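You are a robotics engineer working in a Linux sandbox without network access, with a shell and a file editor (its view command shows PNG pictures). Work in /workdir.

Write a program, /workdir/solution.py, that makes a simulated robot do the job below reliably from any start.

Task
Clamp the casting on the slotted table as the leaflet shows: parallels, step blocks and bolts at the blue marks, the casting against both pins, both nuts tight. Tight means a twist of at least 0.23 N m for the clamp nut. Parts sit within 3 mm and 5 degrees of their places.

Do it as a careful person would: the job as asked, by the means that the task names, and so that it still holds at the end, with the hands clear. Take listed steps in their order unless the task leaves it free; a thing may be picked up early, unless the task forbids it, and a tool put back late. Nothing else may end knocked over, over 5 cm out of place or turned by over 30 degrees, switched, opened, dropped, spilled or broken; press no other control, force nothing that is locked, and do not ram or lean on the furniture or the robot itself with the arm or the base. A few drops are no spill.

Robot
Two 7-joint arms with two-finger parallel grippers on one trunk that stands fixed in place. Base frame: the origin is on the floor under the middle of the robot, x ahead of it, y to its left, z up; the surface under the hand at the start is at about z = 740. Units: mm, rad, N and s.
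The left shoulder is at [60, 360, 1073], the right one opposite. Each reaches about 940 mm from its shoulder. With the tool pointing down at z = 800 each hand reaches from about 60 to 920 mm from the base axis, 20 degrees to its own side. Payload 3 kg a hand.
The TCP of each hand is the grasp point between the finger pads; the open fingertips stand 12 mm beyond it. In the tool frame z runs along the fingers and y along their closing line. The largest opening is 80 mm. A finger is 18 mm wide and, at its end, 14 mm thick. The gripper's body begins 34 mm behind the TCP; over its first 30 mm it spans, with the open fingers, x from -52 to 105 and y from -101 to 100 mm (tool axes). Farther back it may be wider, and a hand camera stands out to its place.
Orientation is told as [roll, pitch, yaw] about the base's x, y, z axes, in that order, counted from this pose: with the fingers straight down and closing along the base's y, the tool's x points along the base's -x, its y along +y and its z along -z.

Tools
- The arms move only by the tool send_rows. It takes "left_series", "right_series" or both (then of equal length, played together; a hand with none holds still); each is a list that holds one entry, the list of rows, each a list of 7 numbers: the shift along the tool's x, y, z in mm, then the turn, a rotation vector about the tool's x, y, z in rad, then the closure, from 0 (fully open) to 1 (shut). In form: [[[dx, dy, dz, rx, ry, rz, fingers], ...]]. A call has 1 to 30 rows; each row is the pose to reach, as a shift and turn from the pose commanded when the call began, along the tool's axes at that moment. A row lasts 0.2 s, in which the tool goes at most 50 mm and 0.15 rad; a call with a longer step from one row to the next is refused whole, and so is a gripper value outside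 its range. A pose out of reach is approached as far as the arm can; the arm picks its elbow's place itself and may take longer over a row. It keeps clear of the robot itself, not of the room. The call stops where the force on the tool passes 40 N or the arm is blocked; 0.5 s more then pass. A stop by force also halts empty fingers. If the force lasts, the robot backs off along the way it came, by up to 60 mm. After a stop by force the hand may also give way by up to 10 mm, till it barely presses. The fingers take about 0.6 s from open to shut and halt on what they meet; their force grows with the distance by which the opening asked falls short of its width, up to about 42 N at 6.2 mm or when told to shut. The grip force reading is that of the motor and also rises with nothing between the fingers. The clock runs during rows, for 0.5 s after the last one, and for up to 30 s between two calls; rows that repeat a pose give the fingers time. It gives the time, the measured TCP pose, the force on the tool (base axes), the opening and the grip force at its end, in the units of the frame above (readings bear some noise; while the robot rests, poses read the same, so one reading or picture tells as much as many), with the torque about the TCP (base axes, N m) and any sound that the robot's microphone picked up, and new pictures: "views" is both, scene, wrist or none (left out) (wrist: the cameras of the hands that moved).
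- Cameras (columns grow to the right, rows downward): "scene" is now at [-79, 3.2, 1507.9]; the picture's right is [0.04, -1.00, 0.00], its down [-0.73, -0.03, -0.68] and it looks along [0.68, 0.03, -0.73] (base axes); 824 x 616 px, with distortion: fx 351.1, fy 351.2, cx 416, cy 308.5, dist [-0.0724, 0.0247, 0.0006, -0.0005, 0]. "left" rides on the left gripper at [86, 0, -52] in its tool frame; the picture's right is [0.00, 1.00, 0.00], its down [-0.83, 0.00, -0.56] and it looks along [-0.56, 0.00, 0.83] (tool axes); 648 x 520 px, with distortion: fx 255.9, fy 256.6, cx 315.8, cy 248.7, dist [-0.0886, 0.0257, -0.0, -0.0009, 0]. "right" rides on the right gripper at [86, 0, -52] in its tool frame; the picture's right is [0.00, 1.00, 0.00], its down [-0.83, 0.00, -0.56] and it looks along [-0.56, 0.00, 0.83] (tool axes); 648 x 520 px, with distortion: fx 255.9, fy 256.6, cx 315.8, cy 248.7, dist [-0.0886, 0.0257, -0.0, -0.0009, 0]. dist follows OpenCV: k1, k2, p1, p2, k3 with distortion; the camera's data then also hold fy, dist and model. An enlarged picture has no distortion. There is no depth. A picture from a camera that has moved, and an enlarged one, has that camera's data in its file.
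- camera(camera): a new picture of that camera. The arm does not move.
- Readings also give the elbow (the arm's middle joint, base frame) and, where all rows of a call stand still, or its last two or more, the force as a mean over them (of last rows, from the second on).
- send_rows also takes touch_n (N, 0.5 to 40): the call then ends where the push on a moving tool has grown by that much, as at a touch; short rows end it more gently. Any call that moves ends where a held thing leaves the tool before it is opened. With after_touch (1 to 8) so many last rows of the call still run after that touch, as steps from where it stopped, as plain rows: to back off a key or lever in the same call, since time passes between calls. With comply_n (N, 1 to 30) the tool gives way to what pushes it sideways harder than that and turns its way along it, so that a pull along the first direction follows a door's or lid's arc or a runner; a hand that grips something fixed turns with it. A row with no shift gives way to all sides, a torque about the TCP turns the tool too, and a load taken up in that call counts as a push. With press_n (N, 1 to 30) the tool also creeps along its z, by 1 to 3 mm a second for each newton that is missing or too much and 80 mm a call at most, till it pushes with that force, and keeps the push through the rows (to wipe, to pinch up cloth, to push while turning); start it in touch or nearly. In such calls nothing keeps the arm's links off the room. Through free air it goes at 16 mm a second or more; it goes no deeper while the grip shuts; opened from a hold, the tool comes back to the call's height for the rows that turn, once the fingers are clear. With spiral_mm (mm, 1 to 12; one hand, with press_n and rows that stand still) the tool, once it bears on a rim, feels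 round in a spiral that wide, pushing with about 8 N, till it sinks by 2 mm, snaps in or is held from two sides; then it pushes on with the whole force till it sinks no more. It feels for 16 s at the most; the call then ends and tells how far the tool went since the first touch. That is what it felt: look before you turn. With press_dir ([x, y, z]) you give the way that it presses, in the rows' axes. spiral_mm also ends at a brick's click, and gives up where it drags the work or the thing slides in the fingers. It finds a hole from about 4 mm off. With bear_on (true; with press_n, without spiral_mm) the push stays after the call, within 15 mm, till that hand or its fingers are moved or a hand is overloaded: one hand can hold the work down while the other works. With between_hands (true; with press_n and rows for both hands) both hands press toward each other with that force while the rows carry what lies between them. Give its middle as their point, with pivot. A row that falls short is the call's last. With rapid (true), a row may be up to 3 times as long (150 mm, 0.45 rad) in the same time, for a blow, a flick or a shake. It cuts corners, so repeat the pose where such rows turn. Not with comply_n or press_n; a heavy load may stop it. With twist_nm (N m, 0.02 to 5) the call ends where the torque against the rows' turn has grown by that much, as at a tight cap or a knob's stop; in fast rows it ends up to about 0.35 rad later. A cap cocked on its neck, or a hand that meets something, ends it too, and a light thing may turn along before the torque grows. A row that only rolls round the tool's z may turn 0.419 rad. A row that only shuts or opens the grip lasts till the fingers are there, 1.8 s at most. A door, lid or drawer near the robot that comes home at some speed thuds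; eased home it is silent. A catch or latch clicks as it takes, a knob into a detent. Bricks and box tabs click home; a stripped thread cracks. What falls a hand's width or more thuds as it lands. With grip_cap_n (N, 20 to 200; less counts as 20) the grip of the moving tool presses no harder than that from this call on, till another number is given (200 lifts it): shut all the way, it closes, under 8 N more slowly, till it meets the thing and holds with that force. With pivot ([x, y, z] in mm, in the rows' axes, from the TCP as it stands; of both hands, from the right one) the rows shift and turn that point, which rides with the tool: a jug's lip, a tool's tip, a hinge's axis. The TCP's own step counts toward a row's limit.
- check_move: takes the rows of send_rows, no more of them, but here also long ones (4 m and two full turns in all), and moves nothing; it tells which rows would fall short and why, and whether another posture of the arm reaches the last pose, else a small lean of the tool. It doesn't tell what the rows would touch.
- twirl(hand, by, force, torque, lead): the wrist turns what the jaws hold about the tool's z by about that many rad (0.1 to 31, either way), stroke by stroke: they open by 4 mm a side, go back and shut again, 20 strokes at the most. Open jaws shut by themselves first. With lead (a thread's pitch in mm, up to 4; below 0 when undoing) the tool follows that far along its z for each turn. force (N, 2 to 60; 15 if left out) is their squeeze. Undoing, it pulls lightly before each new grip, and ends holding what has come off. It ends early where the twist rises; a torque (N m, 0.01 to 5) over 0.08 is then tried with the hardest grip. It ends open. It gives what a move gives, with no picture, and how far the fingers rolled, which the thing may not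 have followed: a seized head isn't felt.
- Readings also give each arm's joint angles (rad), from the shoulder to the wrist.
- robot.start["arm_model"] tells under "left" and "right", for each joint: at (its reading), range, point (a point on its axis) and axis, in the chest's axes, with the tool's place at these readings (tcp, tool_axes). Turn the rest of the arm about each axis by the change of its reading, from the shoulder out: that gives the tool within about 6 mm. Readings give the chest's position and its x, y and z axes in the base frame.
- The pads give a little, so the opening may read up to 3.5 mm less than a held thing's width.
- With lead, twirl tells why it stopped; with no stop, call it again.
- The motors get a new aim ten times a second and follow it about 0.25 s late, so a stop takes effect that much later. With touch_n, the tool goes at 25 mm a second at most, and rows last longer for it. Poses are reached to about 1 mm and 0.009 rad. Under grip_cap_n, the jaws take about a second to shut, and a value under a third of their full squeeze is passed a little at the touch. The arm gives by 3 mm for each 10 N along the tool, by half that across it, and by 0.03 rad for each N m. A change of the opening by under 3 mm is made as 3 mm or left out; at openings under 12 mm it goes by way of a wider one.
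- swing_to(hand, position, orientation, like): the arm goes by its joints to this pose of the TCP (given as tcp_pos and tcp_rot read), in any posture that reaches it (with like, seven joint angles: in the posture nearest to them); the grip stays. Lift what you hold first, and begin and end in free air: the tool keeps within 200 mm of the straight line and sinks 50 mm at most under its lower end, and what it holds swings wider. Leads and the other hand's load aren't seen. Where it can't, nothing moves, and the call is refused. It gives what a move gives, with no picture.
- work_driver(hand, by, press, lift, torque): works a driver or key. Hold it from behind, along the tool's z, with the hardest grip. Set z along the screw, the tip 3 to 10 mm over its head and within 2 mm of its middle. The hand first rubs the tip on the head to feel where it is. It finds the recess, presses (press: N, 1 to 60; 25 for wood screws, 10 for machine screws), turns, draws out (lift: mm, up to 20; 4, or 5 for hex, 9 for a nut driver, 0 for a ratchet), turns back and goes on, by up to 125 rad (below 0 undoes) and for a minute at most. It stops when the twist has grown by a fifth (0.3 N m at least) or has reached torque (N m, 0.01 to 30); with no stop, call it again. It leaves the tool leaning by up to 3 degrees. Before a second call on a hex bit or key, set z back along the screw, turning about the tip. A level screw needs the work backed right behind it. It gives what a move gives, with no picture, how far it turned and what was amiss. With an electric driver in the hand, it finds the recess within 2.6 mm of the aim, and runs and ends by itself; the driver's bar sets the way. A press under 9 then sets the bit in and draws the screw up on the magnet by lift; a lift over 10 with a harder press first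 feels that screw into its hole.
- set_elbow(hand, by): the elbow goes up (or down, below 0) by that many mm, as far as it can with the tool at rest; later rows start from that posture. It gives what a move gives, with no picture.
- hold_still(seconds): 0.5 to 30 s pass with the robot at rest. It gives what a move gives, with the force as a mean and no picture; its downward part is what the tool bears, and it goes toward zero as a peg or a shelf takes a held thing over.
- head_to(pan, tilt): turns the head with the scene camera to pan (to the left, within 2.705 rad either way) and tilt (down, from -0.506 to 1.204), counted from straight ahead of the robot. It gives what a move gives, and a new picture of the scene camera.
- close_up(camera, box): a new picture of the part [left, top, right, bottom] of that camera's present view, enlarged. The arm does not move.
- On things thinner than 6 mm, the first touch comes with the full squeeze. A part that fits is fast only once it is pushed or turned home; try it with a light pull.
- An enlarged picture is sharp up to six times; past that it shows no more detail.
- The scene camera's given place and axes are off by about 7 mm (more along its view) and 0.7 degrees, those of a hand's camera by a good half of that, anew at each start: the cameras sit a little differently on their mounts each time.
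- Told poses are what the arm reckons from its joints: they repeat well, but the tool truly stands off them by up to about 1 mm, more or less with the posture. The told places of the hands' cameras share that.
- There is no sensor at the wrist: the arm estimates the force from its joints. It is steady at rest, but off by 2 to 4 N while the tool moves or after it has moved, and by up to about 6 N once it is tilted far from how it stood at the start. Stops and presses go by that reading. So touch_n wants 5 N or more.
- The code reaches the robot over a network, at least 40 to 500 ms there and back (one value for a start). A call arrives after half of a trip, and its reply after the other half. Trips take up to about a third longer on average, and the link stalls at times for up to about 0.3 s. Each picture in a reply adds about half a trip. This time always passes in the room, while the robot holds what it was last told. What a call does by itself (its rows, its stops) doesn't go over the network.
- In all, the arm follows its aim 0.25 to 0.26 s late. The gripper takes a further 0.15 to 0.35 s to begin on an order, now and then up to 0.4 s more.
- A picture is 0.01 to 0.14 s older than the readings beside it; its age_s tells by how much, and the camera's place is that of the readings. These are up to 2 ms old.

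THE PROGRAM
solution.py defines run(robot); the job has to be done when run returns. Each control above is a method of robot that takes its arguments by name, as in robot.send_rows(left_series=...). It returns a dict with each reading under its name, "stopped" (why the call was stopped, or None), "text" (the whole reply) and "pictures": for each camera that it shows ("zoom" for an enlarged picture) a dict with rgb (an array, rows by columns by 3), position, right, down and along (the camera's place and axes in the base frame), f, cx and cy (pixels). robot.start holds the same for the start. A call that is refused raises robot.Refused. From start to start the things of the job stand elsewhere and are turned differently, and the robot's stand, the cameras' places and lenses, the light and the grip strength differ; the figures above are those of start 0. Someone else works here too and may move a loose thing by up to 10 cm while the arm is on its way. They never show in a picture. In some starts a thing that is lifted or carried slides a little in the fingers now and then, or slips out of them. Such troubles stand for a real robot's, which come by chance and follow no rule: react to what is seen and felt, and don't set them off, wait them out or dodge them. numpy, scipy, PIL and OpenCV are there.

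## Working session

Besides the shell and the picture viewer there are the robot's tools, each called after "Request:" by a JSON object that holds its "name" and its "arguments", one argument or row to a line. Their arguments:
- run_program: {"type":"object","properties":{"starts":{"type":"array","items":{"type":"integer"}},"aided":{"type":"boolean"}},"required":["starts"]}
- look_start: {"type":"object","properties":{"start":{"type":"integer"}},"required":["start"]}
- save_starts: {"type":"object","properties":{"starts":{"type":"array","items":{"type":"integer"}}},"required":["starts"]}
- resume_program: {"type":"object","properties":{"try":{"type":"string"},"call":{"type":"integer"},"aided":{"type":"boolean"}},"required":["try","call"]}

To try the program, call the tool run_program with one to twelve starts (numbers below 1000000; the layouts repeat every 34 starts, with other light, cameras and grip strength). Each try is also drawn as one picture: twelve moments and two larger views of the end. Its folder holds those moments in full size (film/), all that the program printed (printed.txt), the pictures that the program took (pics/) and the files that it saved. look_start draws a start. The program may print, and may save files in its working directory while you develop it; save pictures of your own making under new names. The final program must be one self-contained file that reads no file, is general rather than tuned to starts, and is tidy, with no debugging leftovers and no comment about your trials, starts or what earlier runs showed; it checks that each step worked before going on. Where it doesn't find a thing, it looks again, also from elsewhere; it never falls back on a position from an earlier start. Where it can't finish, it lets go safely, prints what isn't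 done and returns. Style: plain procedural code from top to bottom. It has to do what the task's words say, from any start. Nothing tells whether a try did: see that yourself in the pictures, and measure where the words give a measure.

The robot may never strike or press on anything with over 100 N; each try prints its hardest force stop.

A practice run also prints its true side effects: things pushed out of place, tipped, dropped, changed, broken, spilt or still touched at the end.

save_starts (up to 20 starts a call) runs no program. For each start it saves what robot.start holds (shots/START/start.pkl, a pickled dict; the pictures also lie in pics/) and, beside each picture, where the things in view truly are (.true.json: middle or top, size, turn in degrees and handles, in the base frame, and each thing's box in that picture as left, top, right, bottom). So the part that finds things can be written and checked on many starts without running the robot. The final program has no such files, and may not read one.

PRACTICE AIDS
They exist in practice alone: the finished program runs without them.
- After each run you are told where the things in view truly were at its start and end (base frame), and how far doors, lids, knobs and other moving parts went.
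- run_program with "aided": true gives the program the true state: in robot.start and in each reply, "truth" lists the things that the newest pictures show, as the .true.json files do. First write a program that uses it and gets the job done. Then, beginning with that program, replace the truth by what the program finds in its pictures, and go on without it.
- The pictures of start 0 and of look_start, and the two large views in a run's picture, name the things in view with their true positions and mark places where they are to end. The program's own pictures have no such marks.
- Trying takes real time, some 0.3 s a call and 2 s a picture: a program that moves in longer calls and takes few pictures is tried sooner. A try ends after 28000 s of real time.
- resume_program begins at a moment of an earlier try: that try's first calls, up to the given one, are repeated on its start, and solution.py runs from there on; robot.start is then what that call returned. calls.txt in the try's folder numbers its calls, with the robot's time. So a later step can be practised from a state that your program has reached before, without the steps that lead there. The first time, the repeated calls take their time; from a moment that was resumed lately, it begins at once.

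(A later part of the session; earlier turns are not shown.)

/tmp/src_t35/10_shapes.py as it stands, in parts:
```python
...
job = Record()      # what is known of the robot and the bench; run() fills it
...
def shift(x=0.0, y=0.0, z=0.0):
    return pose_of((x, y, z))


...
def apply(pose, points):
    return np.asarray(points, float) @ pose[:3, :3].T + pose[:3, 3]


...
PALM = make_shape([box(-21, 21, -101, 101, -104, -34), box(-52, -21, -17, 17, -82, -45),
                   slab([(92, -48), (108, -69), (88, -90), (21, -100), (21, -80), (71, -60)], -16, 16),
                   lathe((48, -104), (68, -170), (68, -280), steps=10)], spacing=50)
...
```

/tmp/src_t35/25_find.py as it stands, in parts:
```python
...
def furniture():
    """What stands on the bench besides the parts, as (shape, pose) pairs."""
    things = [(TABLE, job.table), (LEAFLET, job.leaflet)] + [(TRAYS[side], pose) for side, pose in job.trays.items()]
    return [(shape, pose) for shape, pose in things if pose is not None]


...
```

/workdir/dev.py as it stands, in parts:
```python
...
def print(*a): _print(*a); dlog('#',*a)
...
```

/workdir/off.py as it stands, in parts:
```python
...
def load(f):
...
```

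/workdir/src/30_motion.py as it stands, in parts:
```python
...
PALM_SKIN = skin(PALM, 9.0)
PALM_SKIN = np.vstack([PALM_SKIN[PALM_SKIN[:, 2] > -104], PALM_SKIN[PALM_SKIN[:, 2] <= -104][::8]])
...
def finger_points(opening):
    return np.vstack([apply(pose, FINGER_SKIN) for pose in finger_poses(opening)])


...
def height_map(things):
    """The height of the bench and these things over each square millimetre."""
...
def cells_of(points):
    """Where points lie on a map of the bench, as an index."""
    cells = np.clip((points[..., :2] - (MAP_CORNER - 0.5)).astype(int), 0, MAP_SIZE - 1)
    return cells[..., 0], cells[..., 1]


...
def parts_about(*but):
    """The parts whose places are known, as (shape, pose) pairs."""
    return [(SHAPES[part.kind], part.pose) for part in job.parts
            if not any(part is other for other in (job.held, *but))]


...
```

```bash
cd /workdir && sed -n '/STEP right bolt/,/STEP right step block/p' runs/032_start108/dev.txt | cut -c1-230 | head -120
```

```text
[233 551s] ==== STEP right bolt
[241 562s] stock v49 2.8s washer0.75 strap0.76 bolt0.77 | bolt err [ 0.2 -0.2 -0.4] tilt 0.0/0 dyaw 1.5
[242 566s] plan bolt 3.5s right cost 5.1 w 10 open 22 at [ 0.   0.  80.5] lean 0/0
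[245 568s]   pick_up v51 bolt 0.77 err [ 0.5  0.  -0.5] tilt 0.4/0 dyaw 1.1
[245 568s]   pick_up v51 bolt 0.78 err [ 0.5  0.  -0.5] tilt 0.5/0 dyaw 1.2
[252 581s]   hold v52 1.3s 0.87 moved [ 0.  -0.5  0.2] [ 0.1  0.3 -0.1] err [-0.3 -0.2  0.8] tilt 0.4/0 dyaw -0.4
[252 581s]   measure_table v52 table 0.88 err [ 0.4 -0.8 -0.2] tilt 0.1/0 dyaw -0.4
[252 581s]   head 0.8 0 dyaw 0.4
[256 594s]   lower 1.0
[266 620s]   hold v53 1.9s 0.83 moved [3.  0.7 2.3] [-0.5  0.5  0. ] err [-1.3 -0.8 -1.7] tilt 0.8/4 dyaw 0.3
[266 620s]   measure_table v53 table 0.87 err [ 0.5 -0.7  0. ] tilt 0.1/0 dyaw -0.4
[266 620s]   head -0.6  dyaw -0.3
[272 630s]   lower -1.0
[283 651s]   measure_table v54 table 0.86 err [ 0.4 -0.7 -0.1] tilt 0.0/0 dyaw -0.4
[283 651s]   sits v54 right bolt False 0.43 [ 1.  -0.5  1.9] 0.3 true [ -2.3  -5.9 -18.5] 11 tilt 95
[283 651s] # Mishap: the right bolt does not sit in its place.
[284 652s] == survey [699.8 -34.  740. ]
[290 661s] stock v55 4.2s washer0.82 washer0.77 strap0.74 nut0.82 block0.80 block0.87 
[290 661s] == inspect
[296 668s]   measure_table v58 table 0.86 err [ 0.2 -0.9 -0.5] tilt 0.3/0 dyaw -0.4
[296 668s]   sits v57 casting True 0.84 [ 1.2  0.6 -0.2] 0.2 true [ 1.   0.2 -0.6] 0 tilt 0
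[296 668s]   measure_table v58 table 0.86 err [ 0.2 -0.9 -0.5] tilt 0.3/0 dyaw -0.4
[296 669s]   sits v57 left bolt True 0.88 [ 0.8  0.5 -0.1] 0.1 true [ 0.7 -0.6  0.5] -1 tilt 0
[296 669s] stock v57 0.3s block0.76 block0.87 
[296 699s]   on table bolt 30s ('0.76', 'err [ 1.2  0.  -3.3] tilt 0.4/0 dyaw -2.2')
[296 741s]   on table nut 43s None
[296 741s] ==== STEP right bolt
[298 751s] == survey [ 694.1 -274.9  741.8] 0
[304 757s] stock v59 1.1s washer0.87 strap0.79 block0.82 nut0.70 
[304 757s] == survey [609.1  25.1 741.8] 0
[310 765s] stock v61 3.4s washer0.75 washer0.79 strap0.66 nut0.87 block0.77 block0.90 nut0.46 
[310 765s] == survey [694.1 325.1 741.8] 0
[318 777s] stock v63 4.9s washer0.86 strap0.80 nut0.81 block0.72 block0.41 
[318 777s] == inspect
[324 785s]   measure_table v66 table 0.88 err [ 0.1 -0.9 -0.5] tilt 0.1/0 dyaw -0.4
[324 786s]   sits v65 casting True 0.79 [ 0.9  0.3 -0.1] 0.3 true [ 1.   0.2 -0.6] 0 tilt 0
[324 786s]   measure_table v66 table 0.89 err [ 0.1 -0.9 -0.5] tilt 0.1/0 dyaw -0.4
[324 786s]   sits v65 left bolt True 0.85 [ 0.3 -0.2  0. ] 0.1 true [ 0.7 -0.6  0.5] -1 tilt 0
[324 786s] stock v65 0.3s washer0.75 strap0.79 block0.87 nut0.46 block0.41 
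[324 805s]   on table bolt 19s ('0.77', 'err [ 31.6  53.7 -43.1] tilt 95.6/0 dyaw 0.9')
[324 830s]   on table nut 25s None
[330 846s] stock v67 4.1s block0.82 block0.41 bolt0.57 | bolt err [ 35.3  53.8 -49.3] tilt 93.6/0 dyaw 2.9
[330 846s] plan bolt 0.3s None
[330 846s] plan bolt 0.1s None
[330 846s] plan bolt 0.2s None
[330 847s] plan bolt 0.2s None
[330 849s] plan bolt 2.7s None
[330 851s] plan bolt 1.8s None
[330 853s] plan bolt 2.0s None
[330 855s] plan bolt 2.0s None
[330 857s] plan bolt 2.1s None
[330 859s] plan bolt 2.2s None
[330 859s] # Mishap: no way to get hold of the bolt.
[331 866s] == survey [754.8 138.5 740. ]
[337 873s] stock v69 2.0s washer0.75 washer0.86 strap0.83 nut0.84 block0.82 block0.83 
[337 873s] == inspect
[343 879s]   measure_table v72 table 0.85 err [ 0.1 -1.  -0.5] tilt 0.2/0 dyaw -0.4
[343 880s]   sits v71 casting True 0.84 [ 0.9  0.2 -0.1] 0.1 true [ 1.   0.2 -0.6] 0 tilt 0
[343 880s]   measure_table v72 table 0.85 err [ 0.1 -1.  -0.5] tilt 0.2/0 dyaw -0.4
[343 880s]   sits v71 left bolt True 0.75 [ 0.7  0.  -0. ] 0.1 true [ 0.7 -0.6  0.5] -1 tilt 0
[343 880s] stock v71 0.3s block0.87 
[343 900s]   on table bolt 20s ('0.72', 'err [-0.4 -1.1 -0.6] tilt 95.0/95 dyaw -0.6')
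[343 932s]   on table nut 32s None
[343 932s] ==== STEP right bolt
[351 952s] stock v73 1.1s block0.84 bolt0.71 | bolt err [-0.8 -0.2  2.4] tilt 94.6/95 dyaw -0.7
[351 952s] plan bolt 0.2s None
[351 952s] plan bolt 0.1s None
[351 952s] plan bolt 0.1s None
[351 952s] plan bolt 0.1s None
[354 956s] plan bolt 3.4s right cost 12.9 w 9 open 21 at [ 0.1  8.4 17.1] lean 10/15
[357 958s]   pick_up v75 bolt 0.84 err [-1.3 -0.7  2.1] tilt 93.9/95 dyaw -0.7
[357 958s]   pick_up v75 bolt 0.84 err [-1.3 -0.7  2.1] tilt 93.9/95 dyaw -0.7
[364 968s]   hold v76 0.8s 0.80 moved [ 0.7 -0.3  1.7] [-0.   0.8 -0.1] err [-0.2 -1.5  0.6] tilt 90.6/91 dyaw -0.0
[370 974s]   lower 0.9
[372 976s] ==== STEP right bolt
[380 985s] stock v77 0.5s bolt0.84 | bolt err [-0.3 -0.3  0.3] tilt 93.1/93 dyaw 0.4
[380 985s] plan bolt 0.1s None
[383 989s] plan bolt 3.6s left cost 32.5 w 9 open 21 at [-0.2 11.6 24.1] lean 38/55
[386 992s]   pick_up v79 bolt 0.87 err [-0.7  0.5  0.2] tilt 92.9/93 dyaw 0.4
[386 992s]   pick_up v79 bolt 0.87 err [-0.7  0.5  0.2] tilt 92.9/93 dyaw 0.4
[393 1002s]   hold v80 1.4s 0.88 moved [-1.3 -1.2  2.9] [0.3 0.9 0.3] err [-0.2  1.1 -2.8] tilt 1.0/0 dyaw -0.1
[399 1009s]   lower -2.4
[401 1011s] ==== STEP right bolt
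[410 1024s] stock v81 0.7s bolt0.89 | bolt err [-0.2 -0.8 -0.5] tilt 0.0/0 dyaw -2.5
[411 1026s] plan bolt 2.3s left cost 5.2 w 10 open 22 at [ 0.   0.  80.5] lean 0/0
[414 1028s]   pick_up v83 bolt 0.89 err [ 0.2 -1.  -0.3] tilt 0.1/0 dyaw -1.9
[414 1028s]   pick_up v83 bolt 0.89 err [ 0.2 -1.  -0.3] tilt 0.1/0 dyaw -1.9
[421 1039s]   hold v84 1.2s 0.85 moved [ 1.5 -0.3  0.1] [ 0.   0.  -0.1] err [-0.7 -0.4  0.9] tilt 0.3/0 dyaw -1.5
[421 1039s]   measure_table v84 table 0.90 err [ 0.5 -0.9 -0.8] tilt 0.1/0 dyaw -0.4
[421 1039s]   head 1.5  dyaw -0.1
[427 1050s]   lower 1.5
[438 1067s]   measure_table v85 table 0.82 err [ 0.1 -0.8 -0.3] tilt 0.1/0 dyaw -0.2
[438 1067s]   sits v85 right bolt False 0.88 [ 1.4 -0.3  0.1] 0.2 true [1.5 0.  0.5] 0 tilt 0
[438 1067s] # Mishap: the right bolt does not sit in its place.
[439 1069s] == survey [698.5 -33.9 740. ]
[445 1075s] stock v86 1.1s washer0.74 strap0.69 block0.88 block0.86 nut0.75 bolt0.72 
[445 1075s] == inspect
[451 1081s]   measure_table v89 table 0.88 err [ 0.  -1.  -0.6] tilt 0.1/0 dyaw -0.4
[451 1082s]   sits v88 casting True 0.79 [ 0.8  0.3 -0.1] 0.6 true [ 1.   0.2 -0.6] 0 tilt 0
[451 1082s]   measure_table v89 table 0.88 err [ 0.  -1.  -0.6] tilt 0.1/0 dyaw -0.4
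[451 1082s]   sits v88 left bolt True 0.87 [ 0.2 -0.1  0. ] 0.1 true [ 0.7 -0.6  0.5] -1 tilt 0
[451 1082s] stock v88 0.3s washer0.74 strap0.69 block0.86 nut0.75 bolt0.72 
[451 1082s] ==== STEP right bolt
[459 1092s] stock v90 0.5s block0.85 bolt0.85 | bolt err [-0.7 -1.2 -0.5] tilt 0.0/0 dyaw -2.3
[465 1097s]   measure_table v93 table 0.84 err [ 0.1 -0.7 -0.2] tilt 0.2/0 dyaw -0.4
[465 1098s]   sits v92 right bolt True 0.83 [ 0.9 -0.3  0.1] 0.1 true [1.5 0.  0.5] 0 tilt 0
[465 1098s] ==== STEP right step block
```

```bash
cd /workdir && sed -n 70,88p runs/032_start86/calls.txt; cat show.py; python3 show.py 032_start86 3 0.7 21 22 25 26 27 28
```

```text
70 174.1 s send_rows
71 176.8 s send_rows
72 184.0 s send_rows
73 186.3 s send_rows
74 186.7 s close_up
75 189.3 s send_rows
76 190.5 s send_rows
77 192.5 s send_rows
78 193.6 s send_rows
79 195.1 s send_rows
80 196.2 s send_rows
81 200.0 s send_rows
82 204.6 s send_rows
83 206.0 s send_rows
84 207.2 s send_rows
85 208.4 s send_rows
86 209.9 s send_rows
87 212.8 s send_rows
88 213.3 s check_move
import sys,glob,cv2,numpy as np
run=sys.argv[1]; cols=int(sys.argv[2]); sc=float(sys.argv[3]); ims=[]
for n in sys.argv[4:]:
    f=sorted(glob.glob(f'/workdir/runs/{run}/v{int(n):03d}_*.jpg'))[0]; im=cv2.resize(cv2.imread(f),(int(648*sc),int(520*sc)),interpolation=cv2.INTER_AREA)
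    cv2.putText(im,n,(4,16),0,.6,(255,255,255),2); ims.append(im)
while len(ims)%cols: ims.append(ims[0]*0)
cv2.imwrite('/workdir/m.png',np.vstack([np.hstack(ims[i:i+cols]) for i in range(0,len(ims),cols)]))
```

View /workdir/m.png

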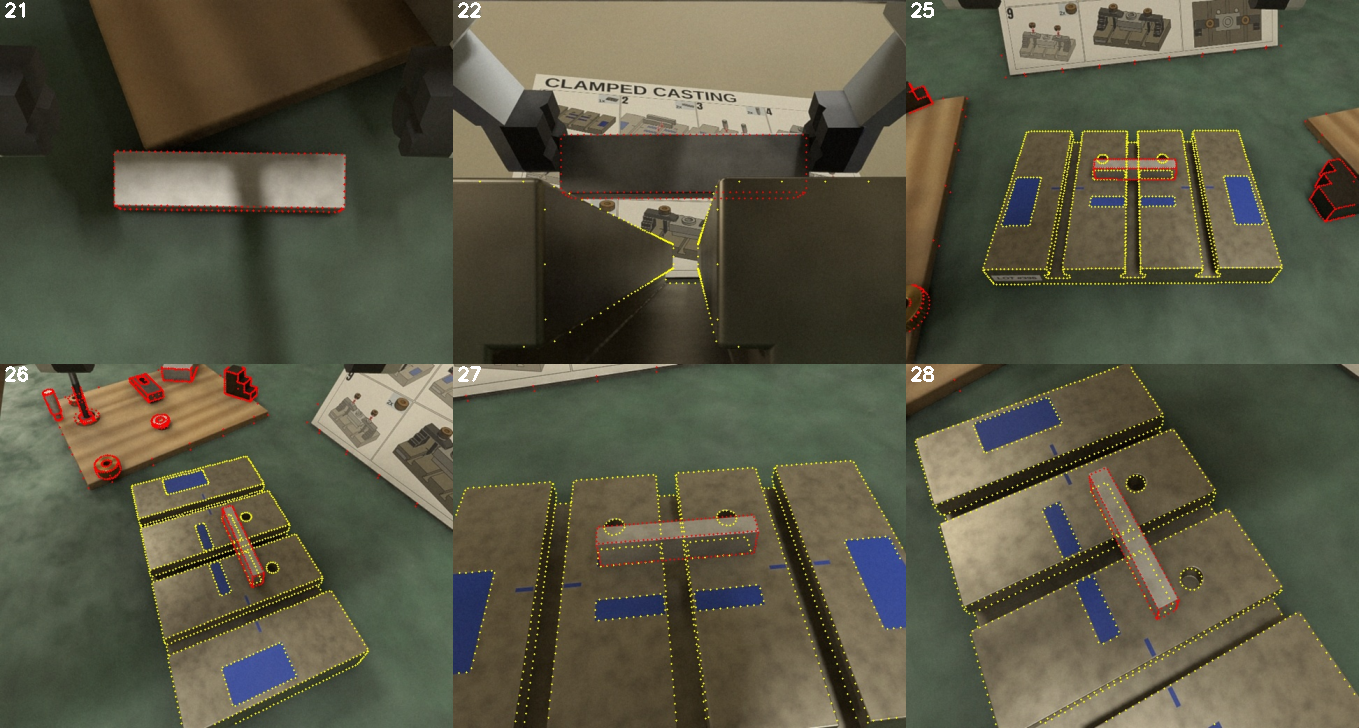

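```bash
cd /workdir && cat src/40_plan.py; cat off.py; grep -n "PALM\|FINGER" src/10_shapes.py
```

```text
# ---------------------------------------------------------------- choosing a grip

# Where the pads may squeeze a part: the axis along which they close, and the box between them.
# A box without length stands for a cylinder, which may be taken from any side.
PINCHES = {
    "parallel": [(axis, (-37.9, 37.9, -4.9, 4.9, 0, 18)) for axis in range(3)],
    "casting": [(1, (-42, 42, -25.9, 25.9, 0, 24)), (2, (-15, 15, -15, 15, 0, 33)), (1, (0, 0, -16.8, 16.8, 24, 33))],
    "block": [(1, (-12, 24, -12, 12, 0, 28)), (1, (0, 24, -12, 12, 0, 42)), (0, (-24, 24, -12, 12, 0, 14)),
              (0, (-12, 24, -12, 12, 14, 28)), (0, (0, 24, -12, 12, 28, 42)), (2, (0, 24, -12, 12, 0, 42)),
              (2, (-12, 0, -12, 12, 0, 28)), (2, (-24, -12, -12, 12, 0, 14))],
    "strap": [(1, (-30, 39, -13, 13, 0, 13)), (2, (8, 39, -13, 13, 0, 13))],
    "pin": [(1, (0, 0, -7.2, 7.2, 13, 45))],
    "bolt": [(1, (0, 0, -4.9, 4.9, 70, 86)), (1, (0, 0, -4.3, 4.3, 8, 38)),     # pads catch at the thread's end
             (0, (-8.8, 8.8, -7, 7, 0, 6)), (1, (-7, 7, -8.8, 8.8, 0, 6))],
    "washer": [(1, (0, 0, -12.4, 12.4, 0, 5))],
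    "nut": [(1, (0, 0, -14.2, 14.2, 4, 16))],
}
# The turns about its middle that leave a part looking the same.
SYMMETRIES = {
    "parallel": [turn("z", yaw) @ turn("x", roll) for yaw in (0, 180) for roll in (0, 180)],
    "casting": [turn("z", yaw) for yaw in (0, 180)],
    "block": [np.eye(4)],
    "strap": [np.eye(4)],
    "pin": [turn("z", yaw) for yaw in range(0, 360, 15)],
    "bolt": [turn("z", yaw) for yaw in range(0, 360, 90)],
    "washer": [turn("z", yaw) @ turn("x", roll) for yaw in range(0, 360, 15) for roll in (0, 180)],
    "nut": [turn("z", yaw) for yaw in range(0, 360, 15)],
}
# The sides that may be up when a part is put down on the way, by how many quarter turns they leave.
STAGES = {
    "parallel": [[(0, 0, 1), (0, 0, -1)], [(0, 1, 0), (0, -1, 0)]],
    "casting": [[(0, 0, 1)], [(1, 0, 0), (-1, 0, 0)], [(0, 1, 0), (0, -1, 0), (0, 0, -1)]],
    "block": [[(0, 0, 1)], [(0, 1, 0), (0, -1, 0), (-1, 0, 0)]],
    "strap": [[(0, 0, 1)], [(-1, 0, 0)], [(0, 1, 0), (0, -1, 0), (0, 0, -1)]],
    "pin": [[(0, 0, 1)], [(1, 0, 0), (-1, 0, 0)]],
    "bolt": [[(0, 0, 1)], [(1, 0, 0), (-1, 0, 0)]],
    "washer": [[(0, 0, 1), (0, 0, -1)]],
    "nut": [[(0, 0, 1)], [(1, 0, 0), (-1, 0, 0)]],
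}
# From how steep a tilt a part settles by itself onto the side that it is put down on.
SETTLING = {"parallel": 12, "casting": 9, "block": 15, "strap": 0, "pin": 0, "bolt": 0, "washer": 30, "nut": 28}


def lookalikes(kind, pose):
    return [pose @ turned_about(np.eye(4), SHAPES[kind].centre, symmetry) for symmetry in SYMMETRIES[kind]]


def ways_to_grip(part):
    """The attitudes in which the hand may come at a part, each with its pad contact; all in the part's frame."""
    up, ways = part.pose[2, :3], []
    level = 0.0 if part.kind == "bolt" and up[2] > 0.9 else bearing(up)
    for axis, limits in PINCHES[part.kind]:
        low, high = np.reshape(limits, (3, 2)).T.astype(float)
        width, cylinder = high[axis] - low[axis], low[0] == high[0]
        low[axis] = high[axis] = (low[axis] + high[axis]) / 2
        face = np.stack(np.meshgrid(*[np.linspace(a, b, int(b - a) + 1) for a, b in zip(low, high)]), -1).reshape(-1, 3)
        for spin in range(0, 360, 15) if cylinder else (0, 180):
            closing = apply(turn("z", level + spin), np.eye(3)[1]) if cylinder else np.eye(3)[axis] * (1 - spin / 90)
            if abs(closing @ up) > 0.45:
                continue
            down = unit(closing * (closing @ up) - up)
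            square = [side * sign for side in np.eye(3) for sign in (1, -1) if abs(side @ closing) < 0.01]
            nearest = max(square, key=lambda side: side @ down)
            if cylinder and nearest @ down < 0.71:
                nearest = np.cross(closing, UP)
            for pitch in range(0, 360, 5):
                approach = apply(turn(closing, pitch), nearest)
                if approach @ up < -0.57:
                    ways.append(Record(axes=np.c_[np.cross(closing, approach), closing, approach], face=face,
                                       width=width, cylinder=cylinder, spots=None))
    return ways


def clear_spots(way, part, maps):
    """The places for the TCP at which a way to grip has a good hold and room, with their costs and openings."""
    shape = SHAPES[part.kind]
    face, balance = way.face @ way.axes, shape.balance @ way.axes
    middle = np.clip(shape.balance, way.face.min(0), way.face.max(0)) @ way.axes
    spots = np.array([middle + [x, 0, z] for x in (0, -3, 3, -6, 6, -9, 9, -13, 13, -18, 18, -25, 25)
                      for z in np.arange(-60, 12, 1.0 if way.width > 60 or part.kind == "washer" else 1.5)])
    spots = spots[(spots[:, 2] > face[:, 2].min() - 10) & (spots[:, 2] < face[:, 2].min() + 32)]
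    points = shape.points @ way.axes
    bulges = points[abs(points[:, 1] - middle[1]) > way.width / 2 + 2] - spots[:, None]
    spots = spots[~np.any((abs(bulges[..., 0]) < 9) & (abs(bulges[..., 2] - 2.75) < 9.25), 1)]
    on_pad = face - spots[:, None]
    touch = ramp(np.minimum(9 - abs(on_pad[..., 0]), 9.25 - abs(on_pad[..., 2] - 2.75)), 0, 4 if way.cylinder else 2)
    area = touch.sum(1) * (12 if way.cylinder else 1) + 1e-6
    lever = (touch @ face / (touch.sum(1)[:, None] + 1e-6) - balance) * [1, 0, 1] @ way.axes.T
    sideways = norm(np.cross(lever, part.pose[2, :3]), axis=1) + norm(lever[:, :2], axis=1)
    costs = 50 / np.sqrt(area) + 0.15 * sideways + 0.03 * norm(lever, axis=1)
    costs += way.cylinder * 0.3 * abs(on_pad[..., 0].mean(1)) * abs(way.axes[2, 2])
    best = np.argsort(costs)[:160]
    best = best[area[best] > 16]
    spots, costs = spots[best] @ way.axes.T, costs[best]
    tools = apply(part.pose, spots), part.pose[:3, :3] @ way.axes
    costs += crowding(maps.bare, *tools, finger_points(way.width)) + crowding(maps.full_wide, *tools, PALM_SKIN)
    for failed in job.failed_grips:
        distances = norm(tools[0] - failed[:3, 3], axis=1)
        costs += 2 * (distances < 5) + 1.5 * (distances < 40) * (abs(tools[1][:, 1] @ failed[:3, 1]) > 0.95)
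    spots, costs, tools = spots[costs < 100], costs[costs < 100], (tools[0][costs < 100], tools[1])
    openings = np.minimum(way.width + np.array([12, 20, 6]), 80)
    extra = np.array([crowding(maps.full, *tools, finger_points(opening)) + cost
                      for opening, cost in zip(openings, (0, 0.3, 1.5))])
    costs += extra.min(0) + 2 * (way.width > 70)
    return spots[costs < 100], costs[costs < 100], openings[extra.argmin(0)][costs < 100]


def crowding(maps, positions, axes, points):
    """The cost of the points' nearness to things, for each position of the tool; 100 is a collision."""
    points = np.float32(points @ axes.T) + np.float32(positions[:, None])
    tight, wide = (headroom(heights, points) for heights in maps)
    return 100 * (tight < 0.7) + 1.5 * ramp(-tight, -2.5, -0.7) + 1.5 * ramp(-wide, -2.5, 0)


def on_nut(hand, seat, lean, angle):
    """The tool's pose on a seated nut, leaning away from the shoulder and then turned back by an angle."""
    yaw = bearing(seat - job.shoulders[hand]) - 45 * HANDS[hand] * (lean == 0)
    return shift(*seat + 11 * UP) @ turn("z", yaw + angle) @ turn("y", -lean) @ POINTING_DOWN @ shift(z=-7)


def lean_for_nut(hand, seat):
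    """The least lean of the hand with which an arm reaches a nut all through a stroke."""
    return next((lean for lean in (0, 5, 10, 15, 20) if posture(hand, on_nut(hand, seat, lean, 50))[0] < 704), 25)


def plan_move(part, goals, final=False):
    """The easiest way for either hand to take a part and set it in one of the goal poses, or None."""
    bare = height_map(furniture() + parts_about(part))
    full = np.maximum(bare, height_map([(SHAPES[part.kind], part.pose)]))
    maps = Record(bare=(grown(bare, 1), grown(bare, 3)), full=(grown(full, 1), np.maximum(full, grown(bare, 3))),
                  bare_wide=(grown(bare, 5), grown(bare, 8)), full_wide=(grown(full, 5), grown(full, 8)))
    ways = [way for way in ways_to_grip(part) if not (final and way.cylinder and part.kind == "casting")]
    if not ways:
        return None
    grips = np.array([pose_of(way.face.mean(0), way.axes) for way in ways])
    picks, places = part.pose @ grips, np.array(goals)[:, None] @ grips
    steepest, stations = 20 if final and part.kind == "bolt" else 55, [places]
    if final and part.kind == "nut":
        seat = goals[0][:3, 3]
        steepest = 4 + min(lean_for_nut(hand, seat) for hand in HANDS)
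        stations = [turned_about(places, seat, turn("z", angle)) for angle in (50, -50)]
    leans = [angle_between(tools[..., :3, 2], -UP) for tools in (picks, places)]
    fixed = (leans[0] / 22) ** 2 + (leans[1] / 18) ** 2
    fixed += 100 * (leans[1] > steepest) + 100 * (abs(places[..., 2, 1]) > 0.3)
    effort = np.array([fixed + strain(hand, picks) + strain(hand, np.array(stations)).max(0)
                       + 0.5 * (hand != job.working) + 3 * ramp(-HANDS[hand] * picks[:, 1, 3], 0, 250)
                       for hand in HANDS])
    plans = []
    for index in np.argsort(effort, axis=None)[:1500]:
        side, goal, number = np.unravel_index(index, effort.shape)
        way, cost = ways[number], effort[side, goal, number]
        if cost >= 100 or len(plans) >= 40:
            break
        if way.spots is None:
            way.spots, way.costs, way.openings = clear_spots(way, part, maps)
        if len(way.spots):
            tools = apply(goals[goal], way.spots), goals[goal][:3, :3] @ way.axes
            costs = cost + way.costs + crowding(maps.bare_wide, *tools, PALM_SKIN)
            costs += crowding(maps.bare, *tools, finger_points(min(way.width + 4, 80)))
            costs += np.minimum(3, crowding(maps.bare, *tools, finger_points(min(way.width + 19, 80))))
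            if final and part.kind == "nut":
                costs += 100 * (norm(way.spots[:, :2], axis=1) > 3.5)
            best = costs.argmin()
            if costs[best] < 100:
                plans.append(Record(cost=costs[best], hand=list(HANDS)[side], goal=goals[goal], width=way.width,
                                    tool=pose_of(way.spots[best], way.axes), opening=way.openings[best]))
    for plan in sorted(plans, key=lambda plan: plan.cost)[:20]:
        pick, place = part.pose @ plan.tool, plan.goal @ plan.tool
        if within_reach(plan.hand, [shift(z=60) @ pick, pick, shift(z=60) @ pick, shift(z=60) @ place, place]):
            return plan
    return None


def free_spots(part):
    """Level places with much room around them, in easy reach of both hands; the best first."""
    heights = height_map(furniture() + parts_about(part))
    uneven = grown(heights, 1) - grown(heights, -1) > 1
    room = cv2.distanceTransform(job.bench * ~(uneven | (heights > BENCH_Z + 13)), cv2.DIST_L2, 3)
    cells = np.argwhere(room[::10, ::10] > SHAPES[part.kind].radius + 18) * 10
    spots = np.c_[cells + MAP_CORNER, heights[tuple(cells.T)]]
    reach = np.max([norm(spots[:, :2] - shoulder[:2], axis=1) for shoulder in job.shoulders.values()], 0)
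    costs = np.maximum(reach, 640) - 2 * np.minimum(room[tuple(cells.T)], 80)
    costs += 0.1 * norm(spots - part.pose[:3, 3], axis=1)
    chosen = []
    while len(chosen) < 3 and len(spots) and costs.min() < np.inf:
        chosen.append(spots[costs.argmin()])
        costs[norm(spots - chosen[-1], axis=1) < 90] = np.inf
    return chosen


def poses_on(spot, kind, up, yaws):
    """Poses in which a part rests on a spot, with one of its directions up."""
    shape = SHAPES[kind]
    attitude = turn("x", 180) if up[2] < -0.999 else aligning(up, UP)
    resting = shift(z=-apply(attitude, shape.corners - shape.centre)[:, 2].min()) @ attitude @ shift(*-shape.centre)
    return [shift(*spot) @ turn("z", yaw) @ resting for yaw in yaws]


def plan_stopover(part):
    """A move to a free spot that leaves a part nearer to upright, or at least turned and easier to get at."""
    now, spots = part.pose[2, :3], free_spots(part)
    for ups in STAGES[part.kind] + [[now]]:
        if part.kind in ROUND and ups[0][2] == 0:
            ups = apply(turn("z", bearing(now)), ups)
        gaps = angle_between(np.array(ups), now)
        tilts = {0, SETTLING[part.kind] * (gaps.min() > 45)}
        for spot in spots:
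            offers = []
            for tilt in tilts:
                tilted = [apply(turn(unit(np.cross(up, now)), tilt), up) for up in ups]
                goals = [goal for up in tilted for goal in poses_on(spot, part.kind, up, range(0, 360, 15))]
                if gaps.min() < 20 and ups[0][2] < 1:
                    goals = [goal for goal in goals if abs(bearing((goal @ inv(part.pose))[:3, 0]) - 90) < 45]
                plan = plan_move(part, goals)
                if plan:
                    offers.append((plan.cost + tilt / 6, plan))
            if offers:
                return min(offers, key=lambda offer: offer[0])[1]
    if part.grade < 0.55:
        forget(part)
        job.decoys.append((SHAPES[part.kind], part.pose))
    raise Trouble(f"no way to get hold of the {part.kind}")
import os; os.environ['OMP_NUM_THREADS']='1'
import glob,pickle,sys,time
exec(''.join(open(f).read() for f in sorted(glob.glob('/workdir/src/*.py'))))
np.set_printoptions(precision=2,suppress=True,linewidth=170)
NAMES={'aluminium casting':'casting','clamp nut':'nut','clamp washer':'washer','slotted table':'table','steel parallel':'parallel','step block':'block','stop pin':'pin','strap clamp':'strap','tee bolt':'bolt'}
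def load(f):
    d=pickle.load(open(f,'rb')); s=dict(d['state']); parts=s.pop('parts'); vars(job).update(s); job.failed_grips=[]; job.decoys=[]; job.misses=[]; job.wood_colour=s.get('wood_colour',{}); job.parts=[]; job.held=None
    for p in parts:
        p=dict(p); h=p.pop('held'); job.parts.append(Record(**dict(p,step=next((t for t in STEPS if t.name==p['step']),None))))
        if h: job.held=job.parts[-1]
    if isinstance(job.bench,np.ndarray): job.bench=cv2.imdecode(job.bench,0)
    else:
        b=np.zeros(MAP_SIZE,np.uint8); cv2.fillConvexPoly(b,cv2.convexHull(np.int32(job.bench.corners[:,1::-1]-MAP_CORNER[::-1])),1); job.bench=b
    V=[]
    for e in d['views']:
        pic=dict(e['pic'],rgb=cv2.imdecode(e['pic']['rgb'],1)); v=make_view(pic,e['hand']); v.tool=e['tool']; v.opening=e['opening']; v.truth=e['truth']; v.rgb=pic['rgb']; V.append(v)
    return d,V
def truth_of(v,kind,c):
    o=[t for t in v.truth if NAMES.get(t['name'])==kind]
    return min(o,key=lambda t:norm(c-t['centre'])) if o else None
def draw(v,things,fg=False):
    im=v.rgb[...,::-1].copy()
    if fg: im=np.uint8(im*.6); im[...,0]=np.maximum(im[...,0],v.foreground*255); im[~v.known]//=3
    for s,p in things:
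        for u in visible_edges(s,p,v)[1]: im[int(round(u[1])),int(round(u[0]))]=(0,0,255)
    return im[::-1,::-1]
def sheet(ims,cols,sc=1):
    ims=[cv2.resize(i,None,fx=sc,fy=sc,interpolation=cv2.INTER_AREA) for i in ims]
    while len(ims)%cols: ims.append(ims[0]*0)
    cv2.imwrite('/workdir/m.png',np.vstack([np.hstack(ims[i:i+cols]) for i in range(0,len(ims),cols)]))
194:FINGER = make_shape([box(-9, 9, 0, 13.7, -6.5, 12),
197:PALM = make_shape([box(-21, 21, -101, 101, -104, -34), box(-52, -21, -17, 17, -82, -45),
```

```bash
cd /workdir && sed -n 190,200p src/10_shapes.py; cat > t39.py <<'E'
exec(open('/workdir/off.py').read())
d,V=load('runs/032_start86/d022_hold.pkl'); v=V[0]
T=inv(job.table)@v.tool
print(T)
h=height_map(furniture()+parts_about())
for dz in (0,-8,-9.5,-11,-14):
    P=apply(shift(z=dz)@v.tool,PALM_SKIN); r=P[:,2]-h[cells_of(P)]; i=r.argmin(); print(dz,r[i],PALM_SKIN[i],apply(inv(job.table),P[i]))
    P=apply(shift(z=dz)@v.tool,finger_points(76)); r=P[:,2]-h[cells_of(P)]; i=r.argmin(); print('  f',dz,r[i],finger_points(76)[i],apply(inv(job.table),P[i]))
for pc in PALM.pieces: 
    P=apply(T,pc); print(P[P[:,2].argsort()[:3]]-[0,0,11])
E
python3 t39.py; ls runs/032_start86/film; ls runs/032_start86/pics | head -30
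```

```text
# The leaflet leans back from its origin, the middle of its lower edge.
LEAFLET = make_shape([slab([(-3, 0), (-3, 5), (139, 266), (200, 0)], -218, 218)], spacing=50)

# The hand, in the tool's frame. A finger's origin is on its pad.
FINGER = make_shape([box(-9, 9, 0, 13.7, -6.5, 12),
                     np.vstack([box(-9, 9, 0, 13.7, -7, -6.5), box(-10, 10, 11, 25.5, -24.5, -24)]),
                     box(-10, 10, 11, 25.5, -34, -24)], spacing=50)
PALM = make_shape([box(-21, 21, -101, 101, -104, -34), box(-52, -21, -17, 17, -82, -45),
                   slab([(92, -48), (108, -69), (88, -90), (21, -100), (21, -80), (71, -60)], -16, 16),
                   lathe((48, -104), (68, -170), (68, -280), steps=10)], spacing=50)
POINTING_DOWN = turn("y", 180)
[[-0.57  0.    0.82  2.97]
 [ 0.    1.   -0.   -0.78]
 [-0.82  0.   -0.57 30.87]
 [ 0.    0.    0.    1.  ]]
0 14.572482666631458 [108. -16. -69.] [-115.54  -16.35  -18.06]
  f 0 16.52617035841081 [  9.  -51.7  12. ] [  7.49 -52.47  16.53]
-8 6.572482666631458 [108. -16. -69.] [-115.54  -16.35  -26.06]
  f -8 8.526170358410809 [  9.  -51.7  12. ] [  7.49 -52.47   8.53]
-9.5 5.072482666631458 [108. -16. -69.] [-115.54  -16.35  -27.56]
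  f -9.5 7.026170358410809 [  9.  -51.7  12. ] [  7.49 -52.47   7.03]
-11 3.5724826666314584 [108. -16. -69.] [-115.54  -16.35  -29.06]
  f -11 5.526170358410809 [  9.  -51.7  12. ] [  7.49 -52.47   5.53]
-14 0.5724826666314584 [108. -16. -69.] [-115.54  -16.35  -32.06]
  f -14 2.526170358410809 [  9.  -51.7  12. ] [  7.49 -52.47   2.53]
[[ -37.22 -101.67   21.99]
 [ -36.63  100.33   22.34]
 [ -13.13 -101.8    56.4 ]]
[[-21.9  -17.78  62.85]
 [-21.8   16.22  62.91]
 [-52.21 -17.73  84.07]]
[[-115.54  -16.35  -29.06]
 [-115.45   15.65  -29.  ]
 [ -89.16  -16.43  -28.  ]]
[[-109.75   -0.49   40.19]
 [-104.58  -28.73   47.66]
 [-104.41   27.7    47.75]]
00_0s.png
01_51s.png
02_88s.png
03_196s.png
04_288s.png
05_459s.png
06_659s.png
07_956s.png
08_1121s.png
09_1384s.png
10_1618s.png
11_1900s.png
000_left.json
000_left.png
000_right.json
000_right.png
000_scene.json
000_scene.png
006_scene.json
006_scene.png
010_zoom.json
010_zoom.png
014_zoom.json
014_zoom.png
018_zoom.json
018_zoom.png
021_zoom.json
021_zoom.png
025_zoom.json
025_zoom.png
032_zoom.json
032_zoom.png
035_zoom.json
035_zoom.png
040_zoom.json
040_zoom.png
043_zoom.json
043_zoom.png
047_zoom.json
047_zoom.png
051_zoom.json
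051_zoom.png
```

View /workdir/runs/032_start86/film/03_196s.png

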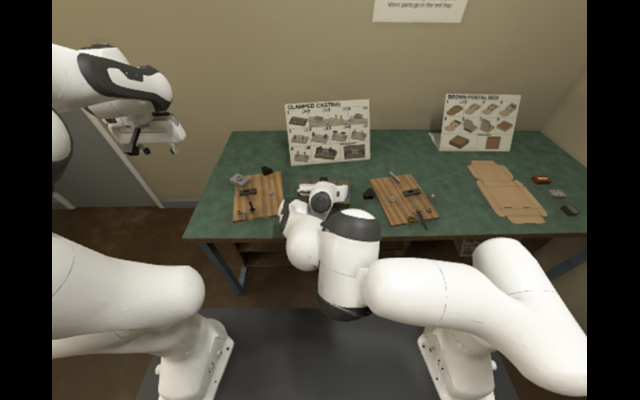

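```bash
cd /workdir && grep -h "^.*plan .* lean" runs/0{27,29,31,32}_start*/dev.txt | awk '{print $4, $NF}' | awk -F'[ /]' '$3>=48 || $2>=48 {print}' | sort | uniq -c; grep -l "STOP.*limit" runs/0{2,3}*/dev.txt | while read f; do echo $f; grep -B3 "STOP.*limit" $f | cut -c1-160; done
```

```text
      1 block 40/50
      2 block 50/40
      1 bolt 38/55
      1 bolt 49/45
      3 nut 55/35
      3 parallel 25/53
      1 parallel 35/55
      1 parallel 40/50
      5 parallel 50/40
      2 pin 50/40
      1 pin 51/40
runs/021_start6/dev.txt
[243 269s] stock v54 0.7s pin0.78 | pin err [ 0.5 -1.3  0.4] tilt 90.4/90 dyaw -0.5
[244 270s] plan pin 1.0s left cost 21.5 w 14 open 26 at [ 0.9  9.6 41.4] lean 50/40
[247 273s]   pick_up v56 pin 0.78 err [ 1.3 -0.8  0.2] tilt 90.3/90 dyaw -0.6
[255 287s] STOP send_rows stopped in row 5 (left hand): the force on the tool passed its limit at 40 N (the readings are from after the stop); the commanded pos
--
[383 444s] stock v78 0.6s pin0.82 | pin err [-0.1 -1.5  0.3] tilt 90.0/90 dyaw 0.3
[386 448s] plan pin 3.7s right cost 23.9 w 14 open 26 at [-0.  10.6 42.6] lean 50/40
[390 452s]   pick_up v80 pin 0.85 err [ 1.2 -0.3  0.2] tilt 89.9/90 dyaw 0.2
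[398 464s] STOP send_rows stopped in row 4 (right hand): the force on the tool passed its limit at 46 N (the readings are from after the stop); the commanded po
--
[563 695s] stock v107 0.4s pin0.84 | pin err [ 0.6 -1.8  0.3] tilt 90.0/90 dyaw 0.4
[566 699s] plan pin 3.3s left cost 29.7 w 14 open 26 at [-0.  11.9 43.8] lean 40/50
[569 702s]   pick_up v109 pin 0.80 err [ 0.9 -1.4  0.2] tilt 90.0/90 dyaw 0.2
[577 713s] STOP send_rows stopped in row 4 (left hand): the force on the tool passed its limit at 41 N (the readings are from after the stop); the commanded pos
runs/029_start55/dev.txt
[276 491s] plan bolt 3.7s left cost 23.9 w 18 open 30 at [-10.1   0.   -6.2] lean 7/8
[279 495s]   pick_up v52 bolt 0.43 err [ 33.2   2.8 -33.5] tilt 88.9/0 dyaw 10.5
[279 495s]   pick_up v52 bolt 0.42 err [ 33.4   2.8 -33.6] tilt 88.6/0 dyaw 13.8
[280 496s] STOP send_rows stopped in row 3 (left hand): the force on the tool passed its limit at 40 N (the readings are from after the stop); the commanded pos
runs/029_start56/dev.txt
[706 1089s]   lower -1.0
[774 1295s]   stroke 10 164 {} False rolled 163 (27.2, 28.2) off [-0.1  0.3  0.2] bolt[ 0.6 60.3 25.2]-4 strap[ 0.8 68.3 48.2]-0 nut[ 0.6 60.3 68.2]-45
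[781 1315s]   stroke 11 164 {} False rolled 164 (26.6, 28.2) off [-0.1  0.8 -0.2] bolt[ 0.6 60.3 25.2]-5 strap[ 0.8 68.3 48.2]-0 nut[ 0.6 60.3 68.2]156
[785 1332s] STOP send_rows stopped in row 14 (left hand): the force on the tool passed its limit at 40 N (the readings are from after the stop); the commanded p
runs/032_start86/dev.txt
[66 279s]   pick_up v21 parallel 0.63 err [-1.1  1.1  0.5] tilt 90.2/90 dyaw 0.4
[74 300s]   hold v22 2.1s 0.69 moved [-0.1  0.   0.1] [ 0.1  1.5 -0.1] err [ 1.  -0.6  1.6] tilt 178.5/180 dyaw 0.4
[74 300s]   measure_table v22 table 0.86 err [-0.3 -0.7  0.6] tilt 0.1/0 dyaw -0.5
[79 307s] STOP send_rows stopped in row 1 (right hand): the force on the tool passed its limit at 48 N (the readings are from after the stop); the commanded pos
```

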